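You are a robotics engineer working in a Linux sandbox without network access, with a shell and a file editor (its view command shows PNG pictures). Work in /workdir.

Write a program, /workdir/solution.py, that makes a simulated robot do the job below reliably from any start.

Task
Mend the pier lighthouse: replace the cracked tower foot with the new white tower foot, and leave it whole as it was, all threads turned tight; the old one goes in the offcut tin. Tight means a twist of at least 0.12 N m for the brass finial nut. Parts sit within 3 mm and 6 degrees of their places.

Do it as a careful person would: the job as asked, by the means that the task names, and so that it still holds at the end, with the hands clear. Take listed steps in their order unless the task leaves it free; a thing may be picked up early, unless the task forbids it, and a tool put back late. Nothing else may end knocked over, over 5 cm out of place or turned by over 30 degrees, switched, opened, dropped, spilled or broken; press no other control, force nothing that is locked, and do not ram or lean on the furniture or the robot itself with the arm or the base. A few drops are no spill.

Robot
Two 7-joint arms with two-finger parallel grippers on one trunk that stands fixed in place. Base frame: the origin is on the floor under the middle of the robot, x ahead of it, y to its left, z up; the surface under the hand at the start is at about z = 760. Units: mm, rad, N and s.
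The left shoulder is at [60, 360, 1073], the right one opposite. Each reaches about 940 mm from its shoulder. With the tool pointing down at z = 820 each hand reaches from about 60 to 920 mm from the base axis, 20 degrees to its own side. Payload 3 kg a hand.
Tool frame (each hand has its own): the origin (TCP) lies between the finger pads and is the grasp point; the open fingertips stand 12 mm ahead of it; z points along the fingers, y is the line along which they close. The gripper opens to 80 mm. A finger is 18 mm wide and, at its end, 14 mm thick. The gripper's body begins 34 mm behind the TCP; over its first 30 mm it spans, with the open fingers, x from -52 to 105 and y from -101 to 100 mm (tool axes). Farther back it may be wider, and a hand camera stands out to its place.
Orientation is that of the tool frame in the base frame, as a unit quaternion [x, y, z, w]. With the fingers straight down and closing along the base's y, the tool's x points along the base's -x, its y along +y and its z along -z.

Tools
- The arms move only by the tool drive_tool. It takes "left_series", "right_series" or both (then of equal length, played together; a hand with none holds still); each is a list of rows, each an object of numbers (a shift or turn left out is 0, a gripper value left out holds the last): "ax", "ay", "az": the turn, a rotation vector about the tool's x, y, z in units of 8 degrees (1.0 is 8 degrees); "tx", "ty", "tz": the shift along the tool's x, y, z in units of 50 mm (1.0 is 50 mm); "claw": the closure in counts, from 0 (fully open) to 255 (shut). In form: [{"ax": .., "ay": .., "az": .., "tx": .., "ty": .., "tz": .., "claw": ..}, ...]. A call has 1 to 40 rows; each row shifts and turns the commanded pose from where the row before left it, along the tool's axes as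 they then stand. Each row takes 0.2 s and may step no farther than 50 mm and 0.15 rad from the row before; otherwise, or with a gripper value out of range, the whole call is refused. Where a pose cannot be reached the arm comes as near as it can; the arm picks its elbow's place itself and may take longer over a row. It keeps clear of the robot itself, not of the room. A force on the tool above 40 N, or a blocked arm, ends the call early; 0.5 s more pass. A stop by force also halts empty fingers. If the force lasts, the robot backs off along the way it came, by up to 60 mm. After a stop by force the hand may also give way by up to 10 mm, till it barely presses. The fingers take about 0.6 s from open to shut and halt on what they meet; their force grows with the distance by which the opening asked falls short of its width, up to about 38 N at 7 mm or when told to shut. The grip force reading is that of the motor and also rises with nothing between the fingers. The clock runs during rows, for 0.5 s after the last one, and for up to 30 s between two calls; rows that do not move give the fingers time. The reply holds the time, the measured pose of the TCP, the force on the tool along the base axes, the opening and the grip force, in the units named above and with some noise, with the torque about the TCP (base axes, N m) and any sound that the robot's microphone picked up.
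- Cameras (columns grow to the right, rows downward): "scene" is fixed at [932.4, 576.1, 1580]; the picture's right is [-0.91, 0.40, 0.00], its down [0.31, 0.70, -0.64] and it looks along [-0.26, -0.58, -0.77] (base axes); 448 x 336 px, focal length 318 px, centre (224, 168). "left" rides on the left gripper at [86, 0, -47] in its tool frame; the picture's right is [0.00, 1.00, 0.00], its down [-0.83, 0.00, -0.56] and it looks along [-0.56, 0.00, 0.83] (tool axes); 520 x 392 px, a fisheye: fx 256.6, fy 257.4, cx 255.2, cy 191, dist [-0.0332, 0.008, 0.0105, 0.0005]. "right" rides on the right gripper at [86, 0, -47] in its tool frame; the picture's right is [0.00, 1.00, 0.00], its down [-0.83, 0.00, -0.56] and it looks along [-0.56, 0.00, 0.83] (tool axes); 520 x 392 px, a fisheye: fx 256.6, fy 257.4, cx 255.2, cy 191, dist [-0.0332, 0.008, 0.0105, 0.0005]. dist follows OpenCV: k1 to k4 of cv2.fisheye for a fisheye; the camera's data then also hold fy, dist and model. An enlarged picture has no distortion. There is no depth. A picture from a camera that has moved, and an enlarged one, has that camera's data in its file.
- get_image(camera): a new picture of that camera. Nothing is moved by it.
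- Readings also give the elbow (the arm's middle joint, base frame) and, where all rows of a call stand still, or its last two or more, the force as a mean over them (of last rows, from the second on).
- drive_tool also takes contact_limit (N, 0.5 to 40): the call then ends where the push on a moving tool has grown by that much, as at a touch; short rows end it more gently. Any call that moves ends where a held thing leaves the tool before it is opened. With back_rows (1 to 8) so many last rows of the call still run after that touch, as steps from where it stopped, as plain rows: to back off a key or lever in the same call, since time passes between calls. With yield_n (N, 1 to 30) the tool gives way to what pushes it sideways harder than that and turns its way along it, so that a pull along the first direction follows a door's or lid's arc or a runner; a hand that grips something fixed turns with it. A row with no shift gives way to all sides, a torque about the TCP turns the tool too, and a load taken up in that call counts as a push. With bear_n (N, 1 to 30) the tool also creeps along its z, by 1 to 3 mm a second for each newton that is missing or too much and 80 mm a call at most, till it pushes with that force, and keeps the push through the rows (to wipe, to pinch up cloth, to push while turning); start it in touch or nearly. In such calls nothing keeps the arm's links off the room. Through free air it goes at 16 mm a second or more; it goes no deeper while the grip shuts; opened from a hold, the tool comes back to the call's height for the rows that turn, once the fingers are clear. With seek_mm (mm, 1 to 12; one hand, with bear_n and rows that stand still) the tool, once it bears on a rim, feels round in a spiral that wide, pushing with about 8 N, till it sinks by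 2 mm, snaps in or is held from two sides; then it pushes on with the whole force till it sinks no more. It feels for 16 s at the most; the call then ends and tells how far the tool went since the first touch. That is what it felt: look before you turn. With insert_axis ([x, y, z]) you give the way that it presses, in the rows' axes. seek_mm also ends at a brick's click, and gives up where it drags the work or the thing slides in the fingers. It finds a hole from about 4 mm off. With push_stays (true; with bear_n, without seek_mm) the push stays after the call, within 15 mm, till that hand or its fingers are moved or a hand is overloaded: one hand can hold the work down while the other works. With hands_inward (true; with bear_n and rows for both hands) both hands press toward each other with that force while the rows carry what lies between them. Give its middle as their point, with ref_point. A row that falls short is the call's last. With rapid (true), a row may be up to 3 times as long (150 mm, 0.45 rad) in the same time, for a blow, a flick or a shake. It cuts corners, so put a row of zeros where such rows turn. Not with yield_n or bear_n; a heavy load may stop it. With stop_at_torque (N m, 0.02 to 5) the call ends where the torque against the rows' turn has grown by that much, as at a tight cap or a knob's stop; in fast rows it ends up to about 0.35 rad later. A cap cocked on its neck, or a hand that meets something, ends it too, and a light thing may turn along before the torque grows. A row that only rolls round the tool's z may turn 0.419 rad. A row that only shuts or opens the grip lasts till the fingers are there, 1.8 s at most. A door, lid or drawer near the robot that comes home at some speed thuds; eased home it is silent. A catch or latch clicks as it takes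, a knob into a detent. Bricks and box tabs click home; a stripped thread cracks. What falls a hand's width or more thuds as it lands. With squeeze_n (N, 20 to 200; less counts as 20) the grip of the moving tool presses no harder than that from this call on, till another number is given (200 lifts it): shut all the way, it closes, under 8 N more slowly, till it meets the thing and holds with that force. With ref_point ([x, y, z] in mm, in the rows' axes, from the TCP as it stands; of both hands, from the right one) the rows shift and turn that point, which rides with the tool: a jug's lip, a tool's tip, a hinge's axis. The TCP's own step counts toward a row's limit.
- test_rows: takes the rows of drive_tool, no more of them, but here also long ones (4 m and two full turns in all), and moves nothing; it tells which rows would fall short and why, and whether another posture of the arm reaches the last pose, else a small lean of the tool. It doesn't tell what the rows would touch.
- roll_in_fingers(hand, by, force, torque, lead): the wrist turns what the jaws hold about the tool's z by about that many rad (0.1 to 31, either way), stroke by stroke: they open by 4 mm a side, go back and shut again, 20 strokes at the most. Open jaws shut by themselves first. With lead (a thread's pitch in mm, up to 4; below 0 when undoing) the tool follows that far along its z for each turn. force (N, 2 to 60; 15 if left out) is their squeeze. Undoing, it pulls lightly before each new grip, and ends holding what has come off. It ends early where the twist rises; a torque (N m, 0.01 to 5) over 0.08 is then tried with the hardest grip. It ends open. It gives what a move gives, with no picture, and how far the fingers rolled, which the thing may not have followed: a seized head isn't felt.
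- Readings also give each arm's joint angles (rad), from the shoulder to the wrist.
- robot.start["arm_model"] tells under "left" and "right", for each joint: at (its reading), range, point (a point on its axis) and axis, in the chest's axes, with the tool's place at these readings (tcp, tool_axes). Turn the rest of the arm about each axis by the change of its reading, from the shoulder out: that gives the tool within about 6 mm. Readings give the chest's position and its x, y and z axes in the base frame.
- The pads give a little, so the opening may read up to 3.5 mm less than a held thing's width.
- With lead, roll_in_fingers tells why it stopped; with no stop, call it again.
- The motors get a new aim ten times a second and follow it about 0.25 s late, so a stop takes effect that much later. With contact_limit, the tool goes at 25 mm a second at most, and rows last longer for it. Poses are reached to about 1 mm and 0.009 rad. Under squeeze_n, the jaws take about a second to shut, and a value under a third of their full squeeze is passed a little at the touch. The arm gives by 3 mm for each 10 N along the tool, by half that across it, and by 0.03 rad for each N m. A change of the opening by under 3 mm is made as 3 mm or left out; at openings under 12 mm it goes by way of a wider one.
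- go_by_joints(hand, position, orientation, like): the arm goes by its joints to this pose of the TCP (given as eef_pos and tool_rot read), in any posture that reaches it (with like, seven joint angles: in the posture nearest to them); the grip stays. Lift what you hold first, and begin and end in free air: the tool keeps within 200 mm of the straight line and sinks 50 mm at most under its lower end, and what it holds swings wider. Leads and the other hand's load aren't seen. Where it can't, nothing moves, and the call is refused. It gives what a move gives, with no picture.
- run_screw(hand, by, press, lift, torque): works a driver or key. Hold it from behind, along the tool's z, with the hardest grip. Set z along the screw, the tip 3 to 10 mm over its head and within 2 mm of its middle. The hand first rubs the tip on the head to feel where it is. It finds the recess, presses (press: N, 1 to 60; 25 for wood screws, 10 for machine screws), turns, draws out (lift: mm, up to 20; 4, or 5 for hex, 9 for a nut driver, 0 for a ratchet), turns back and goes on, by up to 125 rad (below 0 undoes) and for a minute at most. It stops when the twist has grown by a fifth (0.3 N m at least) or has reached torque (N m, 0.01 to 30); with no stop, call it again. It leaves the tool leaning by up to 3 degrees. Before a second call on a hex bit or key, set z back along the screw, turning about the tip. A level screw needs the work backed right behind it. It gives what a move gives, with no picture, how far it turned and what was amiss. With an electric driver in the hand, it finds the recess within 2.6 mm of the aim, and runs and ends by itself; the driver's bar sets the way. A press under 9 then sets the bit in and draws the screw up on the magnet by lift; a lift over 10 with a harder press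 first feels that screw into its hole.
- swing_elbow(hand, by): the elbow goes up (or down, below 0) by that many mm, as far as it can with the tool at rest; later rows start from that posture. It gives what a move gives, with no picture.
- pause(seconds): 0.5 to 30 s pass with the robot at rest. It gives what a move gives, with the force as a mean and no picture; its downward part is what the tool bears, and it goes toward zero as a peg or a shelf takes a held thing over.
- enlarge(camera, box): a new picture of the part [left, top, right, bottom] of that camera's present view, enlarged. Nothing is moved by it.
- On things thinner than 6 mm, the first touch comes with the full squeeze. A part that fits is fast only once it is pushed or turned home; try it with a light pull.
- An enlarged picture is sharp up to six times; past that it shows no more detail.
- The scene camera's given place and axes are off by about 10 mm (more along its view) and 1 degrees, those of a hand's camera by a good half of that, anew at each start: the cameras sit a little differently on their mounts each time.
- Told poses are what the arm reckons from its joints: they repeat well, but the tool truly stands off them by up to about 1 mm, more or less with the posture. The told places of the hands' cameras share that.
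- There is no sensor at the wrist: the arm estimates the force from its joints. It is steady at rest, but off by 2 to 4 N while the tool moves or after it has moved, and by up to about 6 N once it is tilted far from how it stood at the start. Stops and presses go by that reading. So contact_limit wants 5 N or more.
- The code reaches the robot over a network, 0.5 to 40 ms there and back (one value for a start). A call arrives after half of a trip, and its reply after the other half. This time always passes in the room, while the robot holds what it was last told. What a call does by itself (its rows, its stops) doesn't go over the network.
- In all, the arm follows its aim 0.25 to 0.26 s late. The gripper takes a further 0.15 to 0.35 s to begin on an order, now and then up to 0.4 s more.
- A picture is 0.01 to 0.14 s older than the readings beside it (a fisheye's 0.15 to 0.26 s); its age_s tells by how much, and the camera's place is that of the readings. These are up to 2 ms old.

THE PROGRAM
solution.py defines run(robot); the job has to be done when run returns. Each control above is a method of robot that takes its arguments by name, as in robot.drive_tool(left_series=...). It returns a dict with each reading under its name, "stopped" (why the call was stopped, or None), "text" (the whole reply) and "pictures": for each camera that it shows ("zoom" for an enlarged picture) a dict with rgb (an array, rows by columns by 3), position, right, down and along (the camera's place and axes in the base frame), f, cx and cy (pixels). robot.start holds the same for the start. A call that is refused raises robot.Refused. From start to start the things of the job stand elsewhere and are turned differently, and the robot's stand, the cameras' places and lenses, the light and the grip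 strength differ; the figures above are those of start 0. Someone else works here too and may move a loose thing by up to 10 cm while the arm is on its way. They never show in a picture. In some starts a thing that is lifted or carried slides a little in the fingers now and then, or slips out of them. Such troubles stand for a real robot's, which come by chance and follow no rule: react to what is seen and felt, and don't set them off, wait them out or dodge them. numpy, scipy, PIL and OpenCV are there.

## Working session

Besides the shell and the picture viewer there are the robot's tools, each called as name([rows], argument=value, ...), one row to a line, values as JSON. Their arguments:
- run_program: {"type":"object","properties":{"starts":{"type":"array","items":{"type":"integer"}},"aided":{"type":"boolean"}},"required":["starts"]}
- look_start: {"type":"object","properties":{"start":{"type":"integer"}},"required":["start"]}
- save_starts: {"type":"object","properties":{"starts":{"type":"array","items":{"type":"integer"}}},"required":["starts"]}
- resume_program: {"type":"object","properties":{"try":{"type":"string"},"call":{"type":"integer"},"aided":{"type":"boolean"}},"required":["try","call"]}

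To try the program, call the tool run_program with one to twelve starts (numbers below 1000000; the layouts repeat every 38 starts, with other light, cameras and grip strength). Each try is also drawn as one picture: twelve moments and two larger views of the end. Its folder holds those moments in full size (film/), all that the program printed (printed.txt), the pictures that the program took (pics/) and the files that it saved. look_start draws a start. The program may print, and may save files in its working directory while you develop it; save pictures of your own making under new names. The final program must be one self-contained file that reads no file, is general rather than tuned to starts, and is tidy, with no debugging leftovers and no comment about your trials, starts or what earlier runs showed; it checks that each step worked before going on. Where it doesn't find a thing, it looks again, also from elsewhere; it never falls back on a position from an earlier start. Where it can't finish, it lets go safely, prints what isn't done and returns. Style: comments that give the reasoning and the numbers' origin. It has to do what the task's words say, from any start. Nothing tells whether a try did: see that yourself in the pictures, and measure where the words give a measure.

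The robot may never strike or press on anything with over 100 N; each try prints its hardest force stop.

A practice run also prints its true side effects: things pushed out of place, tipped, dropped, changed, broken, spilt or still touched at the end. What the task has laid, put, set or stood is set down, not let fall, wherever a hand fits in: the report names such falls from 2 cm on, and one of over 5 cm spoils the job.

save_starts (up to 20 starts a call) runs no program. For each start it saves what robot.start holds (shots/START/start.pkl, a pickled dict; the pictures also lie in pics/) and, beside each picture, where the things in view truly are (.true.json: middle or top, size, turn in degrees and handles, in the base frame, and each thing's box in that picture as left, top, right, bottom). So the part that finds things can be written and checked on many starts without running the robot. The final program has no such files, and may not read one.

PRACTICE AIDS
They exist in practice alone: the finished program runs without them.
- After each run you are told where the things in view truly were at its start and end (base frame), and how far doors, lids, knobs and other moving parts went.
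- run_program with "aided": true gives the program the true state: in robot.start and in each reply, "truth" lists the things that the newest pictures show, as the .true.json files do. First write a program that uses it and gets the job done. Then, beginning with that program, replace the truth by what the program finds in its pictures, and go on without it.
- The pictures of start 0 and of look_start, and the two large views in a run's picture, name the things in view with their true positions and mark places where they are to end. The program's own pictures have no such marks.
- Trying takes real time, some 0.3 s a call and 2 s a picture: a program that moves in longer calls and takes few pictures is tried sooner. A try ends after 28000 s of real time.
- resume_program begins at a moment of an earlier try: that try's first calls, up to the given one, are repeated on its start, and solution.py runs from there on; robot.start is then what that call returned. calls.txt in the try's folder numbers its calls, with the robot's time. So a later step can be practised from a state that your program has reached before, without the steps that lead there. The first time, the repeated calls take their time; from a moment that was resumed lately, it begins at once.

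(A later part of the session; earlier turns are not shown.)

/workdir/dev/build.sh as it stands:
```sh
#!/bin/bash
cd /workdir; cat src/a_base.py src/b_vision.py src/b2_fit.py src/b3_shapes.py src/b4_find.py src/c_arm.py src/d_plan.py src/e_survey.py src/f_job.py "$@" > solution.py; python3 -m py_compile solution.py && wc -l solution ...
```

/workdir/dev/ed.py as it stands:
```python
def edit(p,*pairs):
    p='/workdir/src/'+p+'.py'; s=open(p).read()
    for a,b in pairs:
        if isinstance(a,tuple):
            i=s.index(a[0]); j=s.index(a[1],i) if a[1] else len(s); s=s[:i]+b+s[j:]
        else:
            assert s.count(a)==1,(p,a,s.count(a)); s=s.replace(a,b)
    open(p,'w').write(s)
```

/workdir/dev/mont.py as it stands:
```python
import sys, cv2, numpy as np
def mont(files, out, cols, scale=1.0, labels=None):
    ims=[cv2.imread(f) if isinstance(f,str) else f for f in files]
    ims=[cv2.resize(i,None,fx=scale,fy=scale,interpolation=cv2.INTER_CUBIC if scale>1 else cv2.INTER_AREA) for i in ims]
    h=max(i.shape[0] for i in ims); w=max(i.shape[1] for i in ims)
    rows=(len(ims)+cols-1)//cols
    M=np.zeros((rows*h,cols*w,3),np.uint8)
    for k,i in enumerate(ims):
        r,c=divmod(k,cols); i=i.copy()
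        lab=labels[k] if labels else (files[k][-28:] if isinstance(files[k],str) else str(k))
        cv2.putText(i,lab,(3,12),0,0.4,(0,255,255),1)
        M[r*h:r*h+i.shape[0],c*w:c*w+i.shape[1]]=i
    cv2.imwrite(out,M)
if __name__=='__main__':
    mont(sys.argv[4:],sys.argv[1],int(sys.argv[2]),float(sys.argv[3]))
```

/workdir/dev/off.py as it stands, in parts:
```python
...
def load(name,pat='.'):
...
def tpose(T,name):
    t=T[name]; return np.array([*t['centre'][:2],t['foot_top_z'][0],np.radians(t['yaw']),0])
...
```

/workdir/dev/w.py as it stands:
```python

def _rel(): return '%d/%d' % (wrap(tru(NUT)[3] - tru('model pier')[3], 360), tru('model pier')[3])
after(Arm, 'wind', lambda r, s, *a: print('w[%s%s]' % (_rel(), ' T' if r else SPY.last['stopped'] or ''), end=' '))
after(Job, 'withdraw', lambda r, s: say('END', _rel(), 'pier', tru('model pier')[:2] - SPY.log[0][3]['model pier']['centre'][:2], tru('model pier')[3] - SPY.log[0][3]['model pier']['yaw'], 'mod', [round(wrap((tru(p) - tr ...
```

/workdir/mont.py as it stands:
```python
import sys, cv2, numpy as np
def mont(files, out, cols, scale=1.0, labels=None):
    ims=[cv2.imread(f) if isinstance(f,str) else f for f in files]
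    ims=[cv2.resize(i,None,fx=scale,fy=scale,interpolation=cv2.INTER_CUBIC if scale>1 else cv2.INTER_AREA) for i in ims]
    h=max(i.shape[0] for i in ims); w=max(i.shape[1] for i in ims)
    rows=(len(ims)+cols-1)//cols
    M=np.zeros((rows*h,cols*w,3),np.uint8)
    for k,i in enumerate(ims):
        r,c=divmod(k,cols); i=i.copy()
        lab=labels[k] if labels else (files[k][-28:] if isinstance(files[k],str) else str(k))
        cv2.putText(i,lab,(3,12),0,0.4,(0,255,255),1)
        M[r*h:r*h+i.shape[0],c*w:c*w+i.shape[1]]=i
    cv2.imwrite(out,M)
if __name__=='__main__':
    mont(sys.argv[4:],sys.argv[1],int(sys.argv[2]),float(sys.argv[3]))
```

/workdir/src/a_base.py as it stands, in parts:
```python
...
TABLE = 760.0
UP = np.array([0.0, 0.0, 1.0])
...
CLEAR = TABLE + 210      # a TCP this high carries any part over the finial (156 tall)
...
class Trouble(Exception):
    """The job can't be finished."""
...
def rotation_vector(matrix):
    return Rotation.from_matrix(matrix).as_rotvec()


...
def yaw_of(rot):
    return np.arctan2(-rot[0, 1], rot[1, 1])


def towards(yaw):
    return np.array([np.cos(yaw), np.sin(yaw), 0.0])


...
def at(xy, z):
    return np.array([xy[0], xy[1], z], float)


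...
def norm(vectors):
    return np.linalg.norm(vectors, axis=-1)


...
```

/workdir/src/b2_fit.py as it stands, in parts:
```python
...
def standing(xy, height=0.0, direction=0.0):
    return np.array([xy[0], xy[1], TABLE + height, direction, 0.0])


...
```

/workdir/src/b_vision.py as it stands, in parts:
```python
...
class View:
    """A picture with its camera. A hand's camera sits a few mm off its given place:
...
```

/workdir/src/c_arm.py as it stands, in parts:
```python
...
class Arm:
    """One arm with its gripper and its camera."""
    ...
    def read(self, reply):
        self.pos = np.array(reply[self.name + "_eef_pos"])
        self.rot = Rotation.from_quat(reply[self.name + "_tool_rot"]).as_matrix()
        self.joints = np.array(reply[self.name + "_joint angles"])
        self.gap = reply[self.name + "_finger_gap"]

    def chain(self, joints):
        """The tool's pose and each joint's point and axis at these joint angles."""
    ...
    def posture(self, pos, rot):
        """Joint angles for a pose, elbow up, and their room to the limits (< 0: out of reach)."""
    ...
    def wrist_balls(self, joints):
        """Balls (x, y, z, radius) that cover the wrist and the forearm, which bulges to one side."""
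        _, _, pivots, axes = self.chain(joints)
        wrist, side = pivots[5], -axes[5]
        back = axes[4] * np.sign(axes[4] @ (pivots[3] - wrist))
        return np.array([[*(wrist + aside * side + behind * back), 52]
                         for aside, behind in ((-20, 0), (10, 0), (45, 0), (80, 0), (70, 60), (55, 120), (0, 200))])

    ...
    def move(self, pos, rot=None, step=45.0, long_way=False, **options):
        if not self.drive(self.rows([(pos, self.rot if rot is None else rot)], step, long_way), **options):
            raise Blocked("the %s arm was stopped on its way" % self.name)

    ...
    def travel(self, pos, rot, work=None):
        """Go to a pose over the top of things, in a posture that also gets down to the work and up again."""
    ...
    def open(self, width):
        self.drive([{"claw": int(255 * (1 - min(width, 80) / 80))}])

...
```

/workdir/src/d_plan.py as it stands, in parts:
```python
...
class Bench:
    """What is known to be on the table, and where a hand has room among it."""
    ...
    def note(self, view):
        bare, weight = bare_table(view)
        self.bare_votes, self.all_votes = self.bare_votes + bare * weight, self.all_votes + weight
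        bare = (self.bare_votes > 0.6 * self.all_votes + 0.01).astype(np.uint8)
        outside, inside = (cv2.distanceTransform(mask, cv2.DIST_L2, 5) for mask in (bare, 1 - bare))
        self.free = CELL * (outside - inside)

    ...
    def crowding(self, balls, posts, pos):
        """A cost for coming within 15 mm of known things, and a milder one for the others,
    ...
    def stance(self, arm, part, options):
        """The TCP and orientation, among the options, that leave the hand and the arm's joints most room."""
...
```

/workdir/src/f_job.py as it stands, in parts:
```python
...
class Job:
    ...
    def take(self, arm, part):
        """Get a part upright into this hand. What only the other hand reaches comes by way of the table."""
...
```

```bash
cd /workdir; export OMP_NUM_THREADS=1 OPENBLAS_NUM_THREADS=1; cat > dev/t418.py <<'E'
from off import *
L=pickle.load(open('/workdir/runs/030_start418/log.pkl','rb'))
class R: start=L[0][1]
arm=Arm(R,'right'); left=Arm(R,'left')
for i in [269,270,271,272,273,274,375,376,379,380,381]:
    tag,rep,last,T,name,k=L[i]
    print(i,tag,name,k,last['right_eef_pos'],last['right_joint angles'],last['right_elbow'],last['right_ft_force'])
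    arm.read(last); print('   wrist',arm.chain(arm.joints)[2][5].round(), 'planned',arm.posture(arm.pos,arm.rot)[0].round(2))
print(L[380][1]['text'][:500])
T=L[380][3]
for n,t in T.items():
    if 'centre' in t and norm(np.array(t['centre'][:2])-[450,-500])<330: print(n,t['centre'],t.get('size'),t.get('yaw'),t.get('foot_top_z'))
E
cd dev; python3 t418.py
```

```text
269 take_off/park/approach:red tower top drive_tool {'right_series': 12} [681.2, -479.8, 970.2] [-0.963, 0.358, 0.867, 2.196, 1.091, 0.065, 1.588] [202.9, -455.9, 1349.9] [-0.3, 0.1, -0.9]
   wrist [ 521. -433. 1121.] planned [-0.04  0.25 -0.12  2.15  1.46  0.3   1.4 ]
270 take_off/park/approach:red tower top drive_tool {'right_series': 4, 'contact_limit': 18} [680.2, -480.6, 809.1] [-1.141, 1.103, 1.11, 2.096, 0.901, -0.435, 1.239] [251.1, -601.1, 1183.2] [0.6, -1.6, 1.1]
   wrist [ 542. -431.  980.] planned [-0.17  0.6   0.01  1.98  2.03  0.32  0.76]
271 take_off/park/set_down:red tower top drive_tool {'right_series': 21, 'contact_limit': 9} [680.0, -480.8, 785.8] [-1.141, 1.19, 1.101, 2.079, 0.824, -0.483, 1.243] [255.1, -608.9, 1155.0] [0.4, -0.4, 1.7]
   wrist [ 541. -430.  955.] planned [-0.14  0.66 -0.03  1.95  2.12  0.34  0.69]
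272 take_off/park/set_down:red tower top drive_tool {'right_series': 1} [680.1, -480.6, 787.1] [-1.131, 1.161, 1.089, 2.073, 0.86, -0.447, 1.239] [255.9, -605.0, 1164.0] [0.7, -0.2, 0.2]
   wrist [ 543. -432.  959.] planned [-0.17  0.66 -0.    1.95  2.07  0.34  0.72]
273 take_off/park/set_down:red tower top drive_tool {'right_series': 10, 'contact_limit': 9} [680.3, -481.2, 785.9] [-1.141, 1.185, 1.1, 2.077, 0.833, -0.469, 1.243] [255.1, -608.0, 1157.0] [0.4, 0.1, 1.4]
   wrist [ 542. -431.  957.] planned [-0.16  0.66 -0.02  1.95  2.1   0.34  0.7 ]
274 take_off/park/set_down:red tower top drive_tool {'right_series': 1} [680.3, -481.2, 785.9] [-1.141, 1.185, 1.1, 2.077, 0.833, -0.469, 1.243] [255.1, -608.0, 1157.0] [0.6, 0.1, 0.8]
   wrist [ 542. -431.  957.] planned [-0.16  0.66 -0.02  1.95  2.1   0.34  0.7 ]
375 put_on/take/pick/grasp/approach:red tower top drive_tool {'right_series': 9} [680.3, -479.6, 970.0] [-1.417, 0.71, 1.101, 2.19, -1.138, 0.079, -2.906] [168.0, -580.0, 1288.0] [0.8, 1.1, 0.0]
   wrist [ 490. -553. 1064.] planned [-0.03  0.25 -0.12  2.15  1.46  0.3   1.4 ]
376 put_on/take/pick/grasp/approach:red tower top drive_tool {'right_series': 4, 'contact_limit': 18} [681.4, -481.6, 828.2] [-0.641, 0.735, 0.216, 2.08, -1.025, -0.422, -2.829] [287.9, -508.0, 1254.1] [1.2, -1.1, 0.0]
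   wrist [ 493. -560.  922.] planned [-0.19  0.56  0.03  2.    1.97  0.3   0.83]
379 put_on/take/pick/grasp:red tower top drive_tool {'right_series': 1} [681.3, -481.7, 828.2] [-0.641, 0.733, 0.216, 2.082, -1.025, -0.422, -2.829] [287.9, -508.0, 1254.1] [1.0, -1.2, 0.0]
   wrist [ 492. -560.  923.] planned [-0.19  0.56  0.03  2.    1.97  0.3   0.83]
380 put_on/take/pick/grasp:red tower top drive_tool {'right_series': 1} [680.7, -482.3, 818.2] [-0.609, 0.756, 0.185, 2.077, -0.991, -0.447, -2.854] [294.9, -504.9, 1248.0] [0.7, -0.9, -0.9]
   wrist [ 491. -558.  911.] planned [-0.18  0.58  0.01  1.99  2.01  0.31  0.79]
381 find_tower/find_oblong/likely_places/look_over:red tower top drive_tool {'right_series': 1} [681.1, -482.3, 818.5] [-0.602, 0.754, 0.178, 2.079, -0.981, -0.452, -2.859] [295.0, -504.0, 1248.1] [0.5, -0.4, -0.7]
   wrist [ 490. -557.  911.] planned [-0.18  0.58  0.01  1.99  2.02  0.31  0.78]
time: 582.4
left_eef_pos: [399.5, 433.1, 1099.5]
left_tool_rot: [0.0, 1.0, 0.0, 0.0]
left_ft_force: [-0.9, 1.0, 0.2]
left_ft_torque: [-0.12, -0.07, -0.03]
left_finger_gap: 51.1
left_grasp_force: 0.1
left_joint angles: [-0.435, -0.67, 0.195, 2.609, 0.129, 1.196, -0.33]
left_elbow: [-54.0, 288.9, 1371.1]
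right_eef_pos: [680.7, -482.3, 818.2]
right_tool_rot: [0.923, 0.118, 0.364, -0.048]
right_ft_force: [0.7, -0.9, -0.9]
right_ft_torque: [0.08, 0.05, 0.1]
right_finger_gap: 47.2
right_grasp_force: 0
red tower top [681.0, -481.0, 775.0] [37.0, 37.0, 30.0] 45.0 [760.0, 790.0]
black gallery [620.0, -541.0, 768.0] [46.0, 46.0, 16.0] -105.0 [760.0, 775.0]
green roof [620.0, -460.0, 767.0] [34.0, 34.0, 15.0] 150.0 [760.0, 775.0]
brass finial nut [660.0, -401.0, 770.0] [20.0, 20.0, 20.0] -153.0 [760.0, 780.0]
model aircraft carrier [465.0, -204.0, 856.0] [563.0, 175.0, 144.0] 90.0 [784.0, 928.0]
tiny mid-size delta jet [555.0, -309.0, 786.0] [22.0, 23.0, 10.0] 90.0 [781.0, 791.0]
tiny swept-wing attack jet [556.0, -278.0, 786.0] [30.0, 24.0, 10.0] 89.0 [781.0, 791.0]
tiny wide-winged bomber [553.0, -220.0, 788.0] [39.0, 20.0, 9.0] 90.0 [784.0, 793.0]
aircraft sprue [576.0, -256.0, 778.0] [147.0, 92.0, 37.0] 90.0 [759.0, 798.0]
ship nameplate [534.0, -206.0, 786.0] [85.0, 19.0, 12.0] 90.0 [780.0, 792.0]
tiny narrow delta jet [603.0, -236.0, 769.0] [15.0, 24.0, 10.0] 90.0 [763.0, 774.0]
dark runner with a middle pin [563.0, -195.0, 765.0] [45.0, 6.0, 4.0] 90.0 [763.0, 767.0]
tiny short-winged fighter [602.0, -273.0, 768.0] [19.0, 23.0, 10.0] 90.0 [763.0, 773.0]
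dark runner with a side branch [588.0, -255.0, 762.0] [45.0, 7.0, 4.0] 90.0 [760.0, 764.0]
wooden display base [450.0, -219.0, 775.0] [633.0, 209.0, 30.0] 90.0 [760.0, 790.0]
tiny wide delta jet [601.0, -310.0, 768.0] [25.0, 23.0, 10.0] 90.0 [763.0, 773.0]
tug hull [765.0, -450.0, 770.0] [100.0, 36.0, 20.0] 95.0 [760.0, 780.0]
tiny radar housing [557.0, -321.0, 767.0] [13.0, 5.0, 14.0] 90.0 [760.0, 774.0]
long dark runner [569.0, -284.0, 765.0] [66.0, 4.0, 3.0] 90.0 [763.0, 766.0]
kitchen scale [680.0, -680.0, 769.0] [170.0, 220.0, 18.0] 90.0 [760.0, 778.0]
```

View /workdir/runs/030_start418/film/07_511s.png

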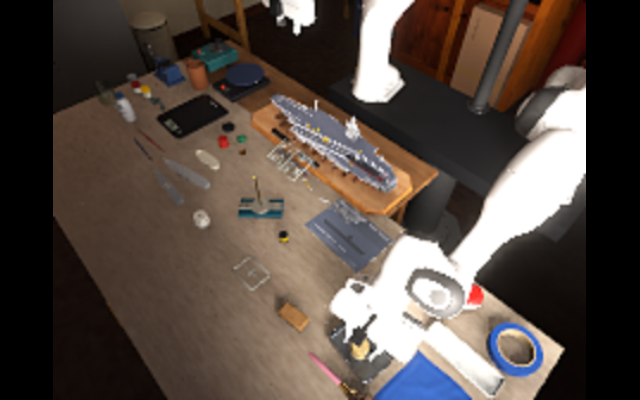

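```bash
cd /workdir; export OMP_NUM_THREADS=1 OPENBLAS_NUM_THREADS=1; cat > dev/tcrowd.py <<'E'
from off import *
import os
for d in sorted(glob.glob('/workdir/runs/%s_start*'%sys.argv[1])):
    L=pickle.load(open(d+'/log.pkl','rb'))
    class R: start=L[0][1]
    arms={h:Arm(R,h) for h in ('left','right')}
    b=Bench()
    P=R.start['pictures']
    for v in [View(P['scene'])]+[View(P[h],arms[h]) for h in arms]: b.note(v)
    out=[]
    for i,(tag,rep,last,T,name,k) in enumerate(L):
        if name=='get_image':
            a=arms[k['camera']]; a.read(last); b.note(View(rep['pictures'][a.name],a))
        if k.get('contact_limit')==18 and 'approach' in tag:
            h='left' if 'left_series' in k else 'right'; a=arms[h]
            a.read(last); rot=a.rot; goal=a.pos.copy()
            # lowest point reached before the next approach
            low=last
            for j in range(i+1,len(L)):
                if 'approach' in L[j][0] or L[j][4]=='test_rows': break
                if L[j][2][h+'_eef_pos'][2]<low[h+'_eef_pos'][2]: low=L[j][2]
            pos=np.array(low[h+'_eef_pos'])
            if i==376 and d.endswith('418'): pos[2]=784
            b.pier=tpose(T,'model pier'); b.tin=tpose(T,'offcut tin') if 'offcut tin' in T else standing(T['offcut tin_top']['top'][:2]); b.stack=[]
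            posts=b.posts(None)
            a.read(L[i-1][2])
            W=a.wrist_balls(a.joints)+[*(pos-a.pos),0]
            Wp=a.wrist_balls(a.posture(pos,rot)[0]); Wl=a.wrist_balls(np.array(low[h+'_joint angles']))
            c=[b.crowding(w,posts,pos) for w in (Wp,W,Wl)]
            z=[(w[:,2]-w[:,3]).min()-TABLE for w in (Wp,W,Wl)]
            if max(c)>0.3 or min(z)<90: print(d[-9:],i,tag[-40:],'crowd',np.round(c,1),'low',np.round(z))
            out.append(c)
    print(d[-9:],len(out))
E
cd dev; python3 tcrowd.py 030 2>&1 | cut -c1-150 | head -120
```

```text
start2005 272 discard/approach:cracked foot crowd [0. 0. 0.] low [128.  73.  83.]
start2005 24
start2006 24
start3001 185 take_off/park/approach:roof crowd [0. 0. 0.] low [110.  77.  90.]
start3001 281 discard/take/park/approach:cracked foot crowd [0.  0.  1.4] low [74. 75. 81.]
start3001 310 discard/approach:cracked foot crowd [0. 0. 0.] low [55. 54. 66.]
start3001 329 put_on/take/pick/grasp/approach:new foot crowd [0. 0. 0.] low [67. 69. 68.]
start3001 436 put_on/take/pick/grasp/approach:roof crowd [0. 0. 0.] low [110.  89. 104.]
start3001 26
start3002 186 take_off/park/approach:roof crowd [0. 0. 0.] low [127.  87.  98.]
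start3002 298 discard/take/park/approach:cracked foot crowd [0. 0. 0.] low [91. 90. 98.]
start3002 327 discard/approach:cracked foot crowd [0. 0. 0.] low [79. 66. 82.]
start3002 344 put_on/take/pick/grasp/approach:new foot crowd [0. 0. 0.] low [68. 51. 58.]
start3002 27
start3003 299 put_on/thread/approach:new foot crowd [0. 0. 0.] low [ 98. 102.  76.]
start3003 24
start3004 237 take_off/park/approach:red tower top crowd [0.  0.1 0.4] low [173. 166. 165.]
start3004 24
start3005 234 take_off/park/approach:gallery crowd [0.  5.  6.8] low [156. 143. 142.]
start3005 351 put_on/take/pick/grasp/approach:gallery crowd [0.  5.4 6.5] low [157. 144. 143.]
start3005 25
start3006 205 take_off/park/approach:gallery crowd [0.  4.5 2. ] low [140. 110. 117.]
start3006 266 put_on/take/pick/grasp/approach:new foot crowd [0. 0. 0.] low [164.  99.  70.]
start3006 320 put_on/take/pick/grasp/approach:gallery crowd [0. 0. 0.] low [135.  80. 136.]
start3006 24
_start380 238 take_off/park/approach:gallery crowd [0. 0. 0.] low [113.  87.  97.]
_start380 325 discard/approach:cracked foot crowd [0. 0. 0.] low [55. 52. 57.]
_start380 343 put_on/take/pick/grasp/approach:new foot crowd [0. 0. 0.] low [67. 53. 60.]
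_start380 26
_start418 220 take_off/park/approach:lantern crowd [0.  0.6 0. ] low [129. 127. 135.]
_start418 270 take_off/park/approach:red tower top crowd [0. 3. 3.] low [136.  70.  91.]
_start418 298 discard/take/park/approach:cracked foot crowd [0. 0. 0.] low [90. 88. 97.]
_start418 327 discard/approach:cracked foot crowd [0. 0. 0.] low [64. 61. 78.]
_start418 344 put_on/take/pick/grasp/approach:new foot crowd [0. 0. 0.] low [68. 53. 59.]
_start418 376 n/take/pick/grasp/approach:red tower top crowd [0. 3. 3.] low [134.  63.  95.]
_start418 458 put_on/take/pick/grasp/approach:lantern crowd [0.  1.4 0. ] low [130. 122. 132.]
_start418 489 put_on/take/pick/grasp/approach:roof crowd [0. 3. 3.] low [158.  71.  54.]
_start418 27
_start435 326 discard/approach:cracked foot crowd [0. 0. 0.] low [54. 53. 62.]
_start435 345 put_on/take/pick/grasp/approach:new foot crowd [0. 0. 0.] low [67. 66. 67.]
_start435 27
_start455 289 discard/take/park/approach:cracked foot crowd [0.  0.8 0. ] low [70. 73. 77.]
_start455 304 rd/take/pick/grasp/approach:cracked foot crowd [0. 3. 3.] low [ 49.  89. 113.]
_start455 319 discard/approach:cracked foot crowd [0. 0. 0.] low [53. 58. 55.]
_start455 338 put_on/take/pick/grasp/approach:new foot crowd [0. 0. 0.] low [68. 68. 68.]
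_start455 27
```

```bash
cd /workdir/dev && python3 - <<'E'
from ed import edit
edit('f_job',(("        while True:\n            pos, rot = self.bench.stance","    def take(self"),"""        for refusals in range(20):
            pos, rot = self.bench.stance(arm, part, options)
            goal = pos + above * UP + aside * towards(yaw_of(rot))
            with suppress(Blocked):
                arm.travel(at(goal, CLEAR), rot, pos)
                # The arm picks its posture itself, so the wrist may have less room than was planned.
                wrist = arm.wrist_balls(arm.joints) + [*(pos - arm.pos), 0]
                if self.bench.crowding(wrist, self.bench.posts(part), pos) < 2 + refusals / 4:
                    arm.move(goal, rot, contact_limit=18)       # down among the things: slowly, ready to stop
                    return pos, rot
            options = [(cost + 10 * (norm(place - pos) < 60 and norm(rotation_vector(turned @ rot.T)) < 0.4),
                        place, turned) for cost, place, turned in options]
        raise Trouble("the %s hand has no way to the place of the %s" % (arm.name, part.name))

"""))
E
sed -n 48,80p ../src/f_job.py; sed -n 1,45p ../src/b3_shapes.py; cd /workdir; dev/build.sh dev/spy.py dev/w.py
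```

```text
    # Carrying parts

    def approach(self, arm, part, options, above, aside=0.0):
        """Choose among the options and go to so far above it; returns its TCP and orientation."""
        self.eyes.use(arm)
        for refusals in range(20):
            pos, rot = self.bench.stance(arm, part, options)
            goal = pos + above * UP + aside * towards(yaw_of(rot))
            with suppress(Blocked):
                arm.travel(at(goal, CLEAR), rot, pos)
                # The arm picks its posture itself, so the wrist may have less room than was planned.
                wrist = arm.wrist_balls(arm.joints) + [*(pos - arm.pos), 0]
                if self.bench.crowding(wrist, self.bench.posts(part), pos) < 2 + refusals / 4:
                    arm.move(goal, rot, contact_limit=18)       # down among the things: slowly, ready to stop
                    return pos, rot
            options = [(cost + 10 * (norm(place - pos) < 60 and norm(rotation_vector(turned @ rot.T)) < 0.4),
                        place, turned) for cost, place, turned in options]
        raise Trouble("the %s hand has no way to the place of the %s" % (arm.name, part.name))

    def take(self, arm, part):
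        """Get a part upright into this hand. What only the other hand reaches comes by way of the table."""
        other = self.arms[1 - self.arms.index(arm)]
        if arm.held:
            return
        if other.held or self.eyes.arm_for(self.bench.places.get(part, self.bench.pier), arm) is other:
            self.take(other, part)
            self.park(other, self.arms)
        if part in self.bench.stack:
            self.lift_off(part)
        else:
            self.pick(arm, part)

# -------------------------------------------------------------------------- the shapes
# All measured on enlarged pictures. The pier is a plate with an eight-sided plinth and two decks.

BORE = 2.9              # radius
RAILING = (22.5, 15)    # the gallery's top rail: radius and height
TIP = 145               # the rod's tip over the table
PIER_EDGES = [line((65, 32, 9), (-65, 32, 9), (-65, -32, 9), (65, -32, 9), (65, 32, 9), spacing=3),
              line(*[28.3 * towards(corner * TURN / 8) + 22 * UP for corner in range(9)], spacing=3),
              *[line((25 * end, 11, 21), (63 * end, 11, 21), (63 * end, -11, 21), (25 * end, -11, 21), spacing=3)
                for end in (-1, 1)]]
TIN_RIM = line(*[(54.5 * np.sign(np.cos(angle)), 34.5 * np.sign(np.sin(angle)), 28) + 10 * towards(angle)
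                 for angle in (np.arange(25) + 0.5) * TURN / 24], spacing=3)
TIN = Shape(edges=[TIN_RIM, TIN_RIM * (0.98, 0.98, 0.05)])     # its rim and its floor
ROD_TIP = Shape(((2.5, TIP - 8), (2.5, TIP - 1), (1.5, TIP)), [ring(2.5, TIP - 1), ring(1.5, TIP)])


def stacked(parts):
    return [(radius, part.seat + height) for part in parts for radius, height in part.outline]


def part_shape(part):
    corners = [*part.outline, (BORE, 0)] + [(BORE, part.height)] * (part is not NUT) + [RAILING] * (part is GALLERY)
    return Shape(part.outline, [ring(*corner) for corner in corners])


def tower_shape(parts):
    """The pier with these parts on its rod. The nut only hides things, since its height varies."""
    outline = stacked([part for part in parts if part is not NUT])
    corners = outline + [(RAILING[0], GALLERY.seat + RAILING[1])] * (GALLERY in parts)
    return Shape(outline, PIER_EDGES + [ring(*corner) for corner in corners], stacked(parts))


def waist(part, pose):
    """The middle of the stretch where a part is wide enough to be gripped."""
    heights = [height for radius, height in part.outline if radius > 0.82 * part.radius]
    return placed((min(heights) + max(heights)) / 2 * UP, pose)[0]


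def resting_poses(part, xy):
    """The ways in which a part can rest here: upright, on its side, and on its head or its point."""
    ways = [(0, 0)] + [(yaw, np.pi / 2) for yaw in YAWS]
    ways += [(yaw, np.radians(138)) for yaw in YAWS] if part in (ROOF, NUT) else [(0, np.pi)]
    poses = []
    for direction, tilt in ways:
        lowest = min(height * np.cos(tilt) - radius * np.sin(tilt) for radius, height in part.outline)
1429 solution.py
```

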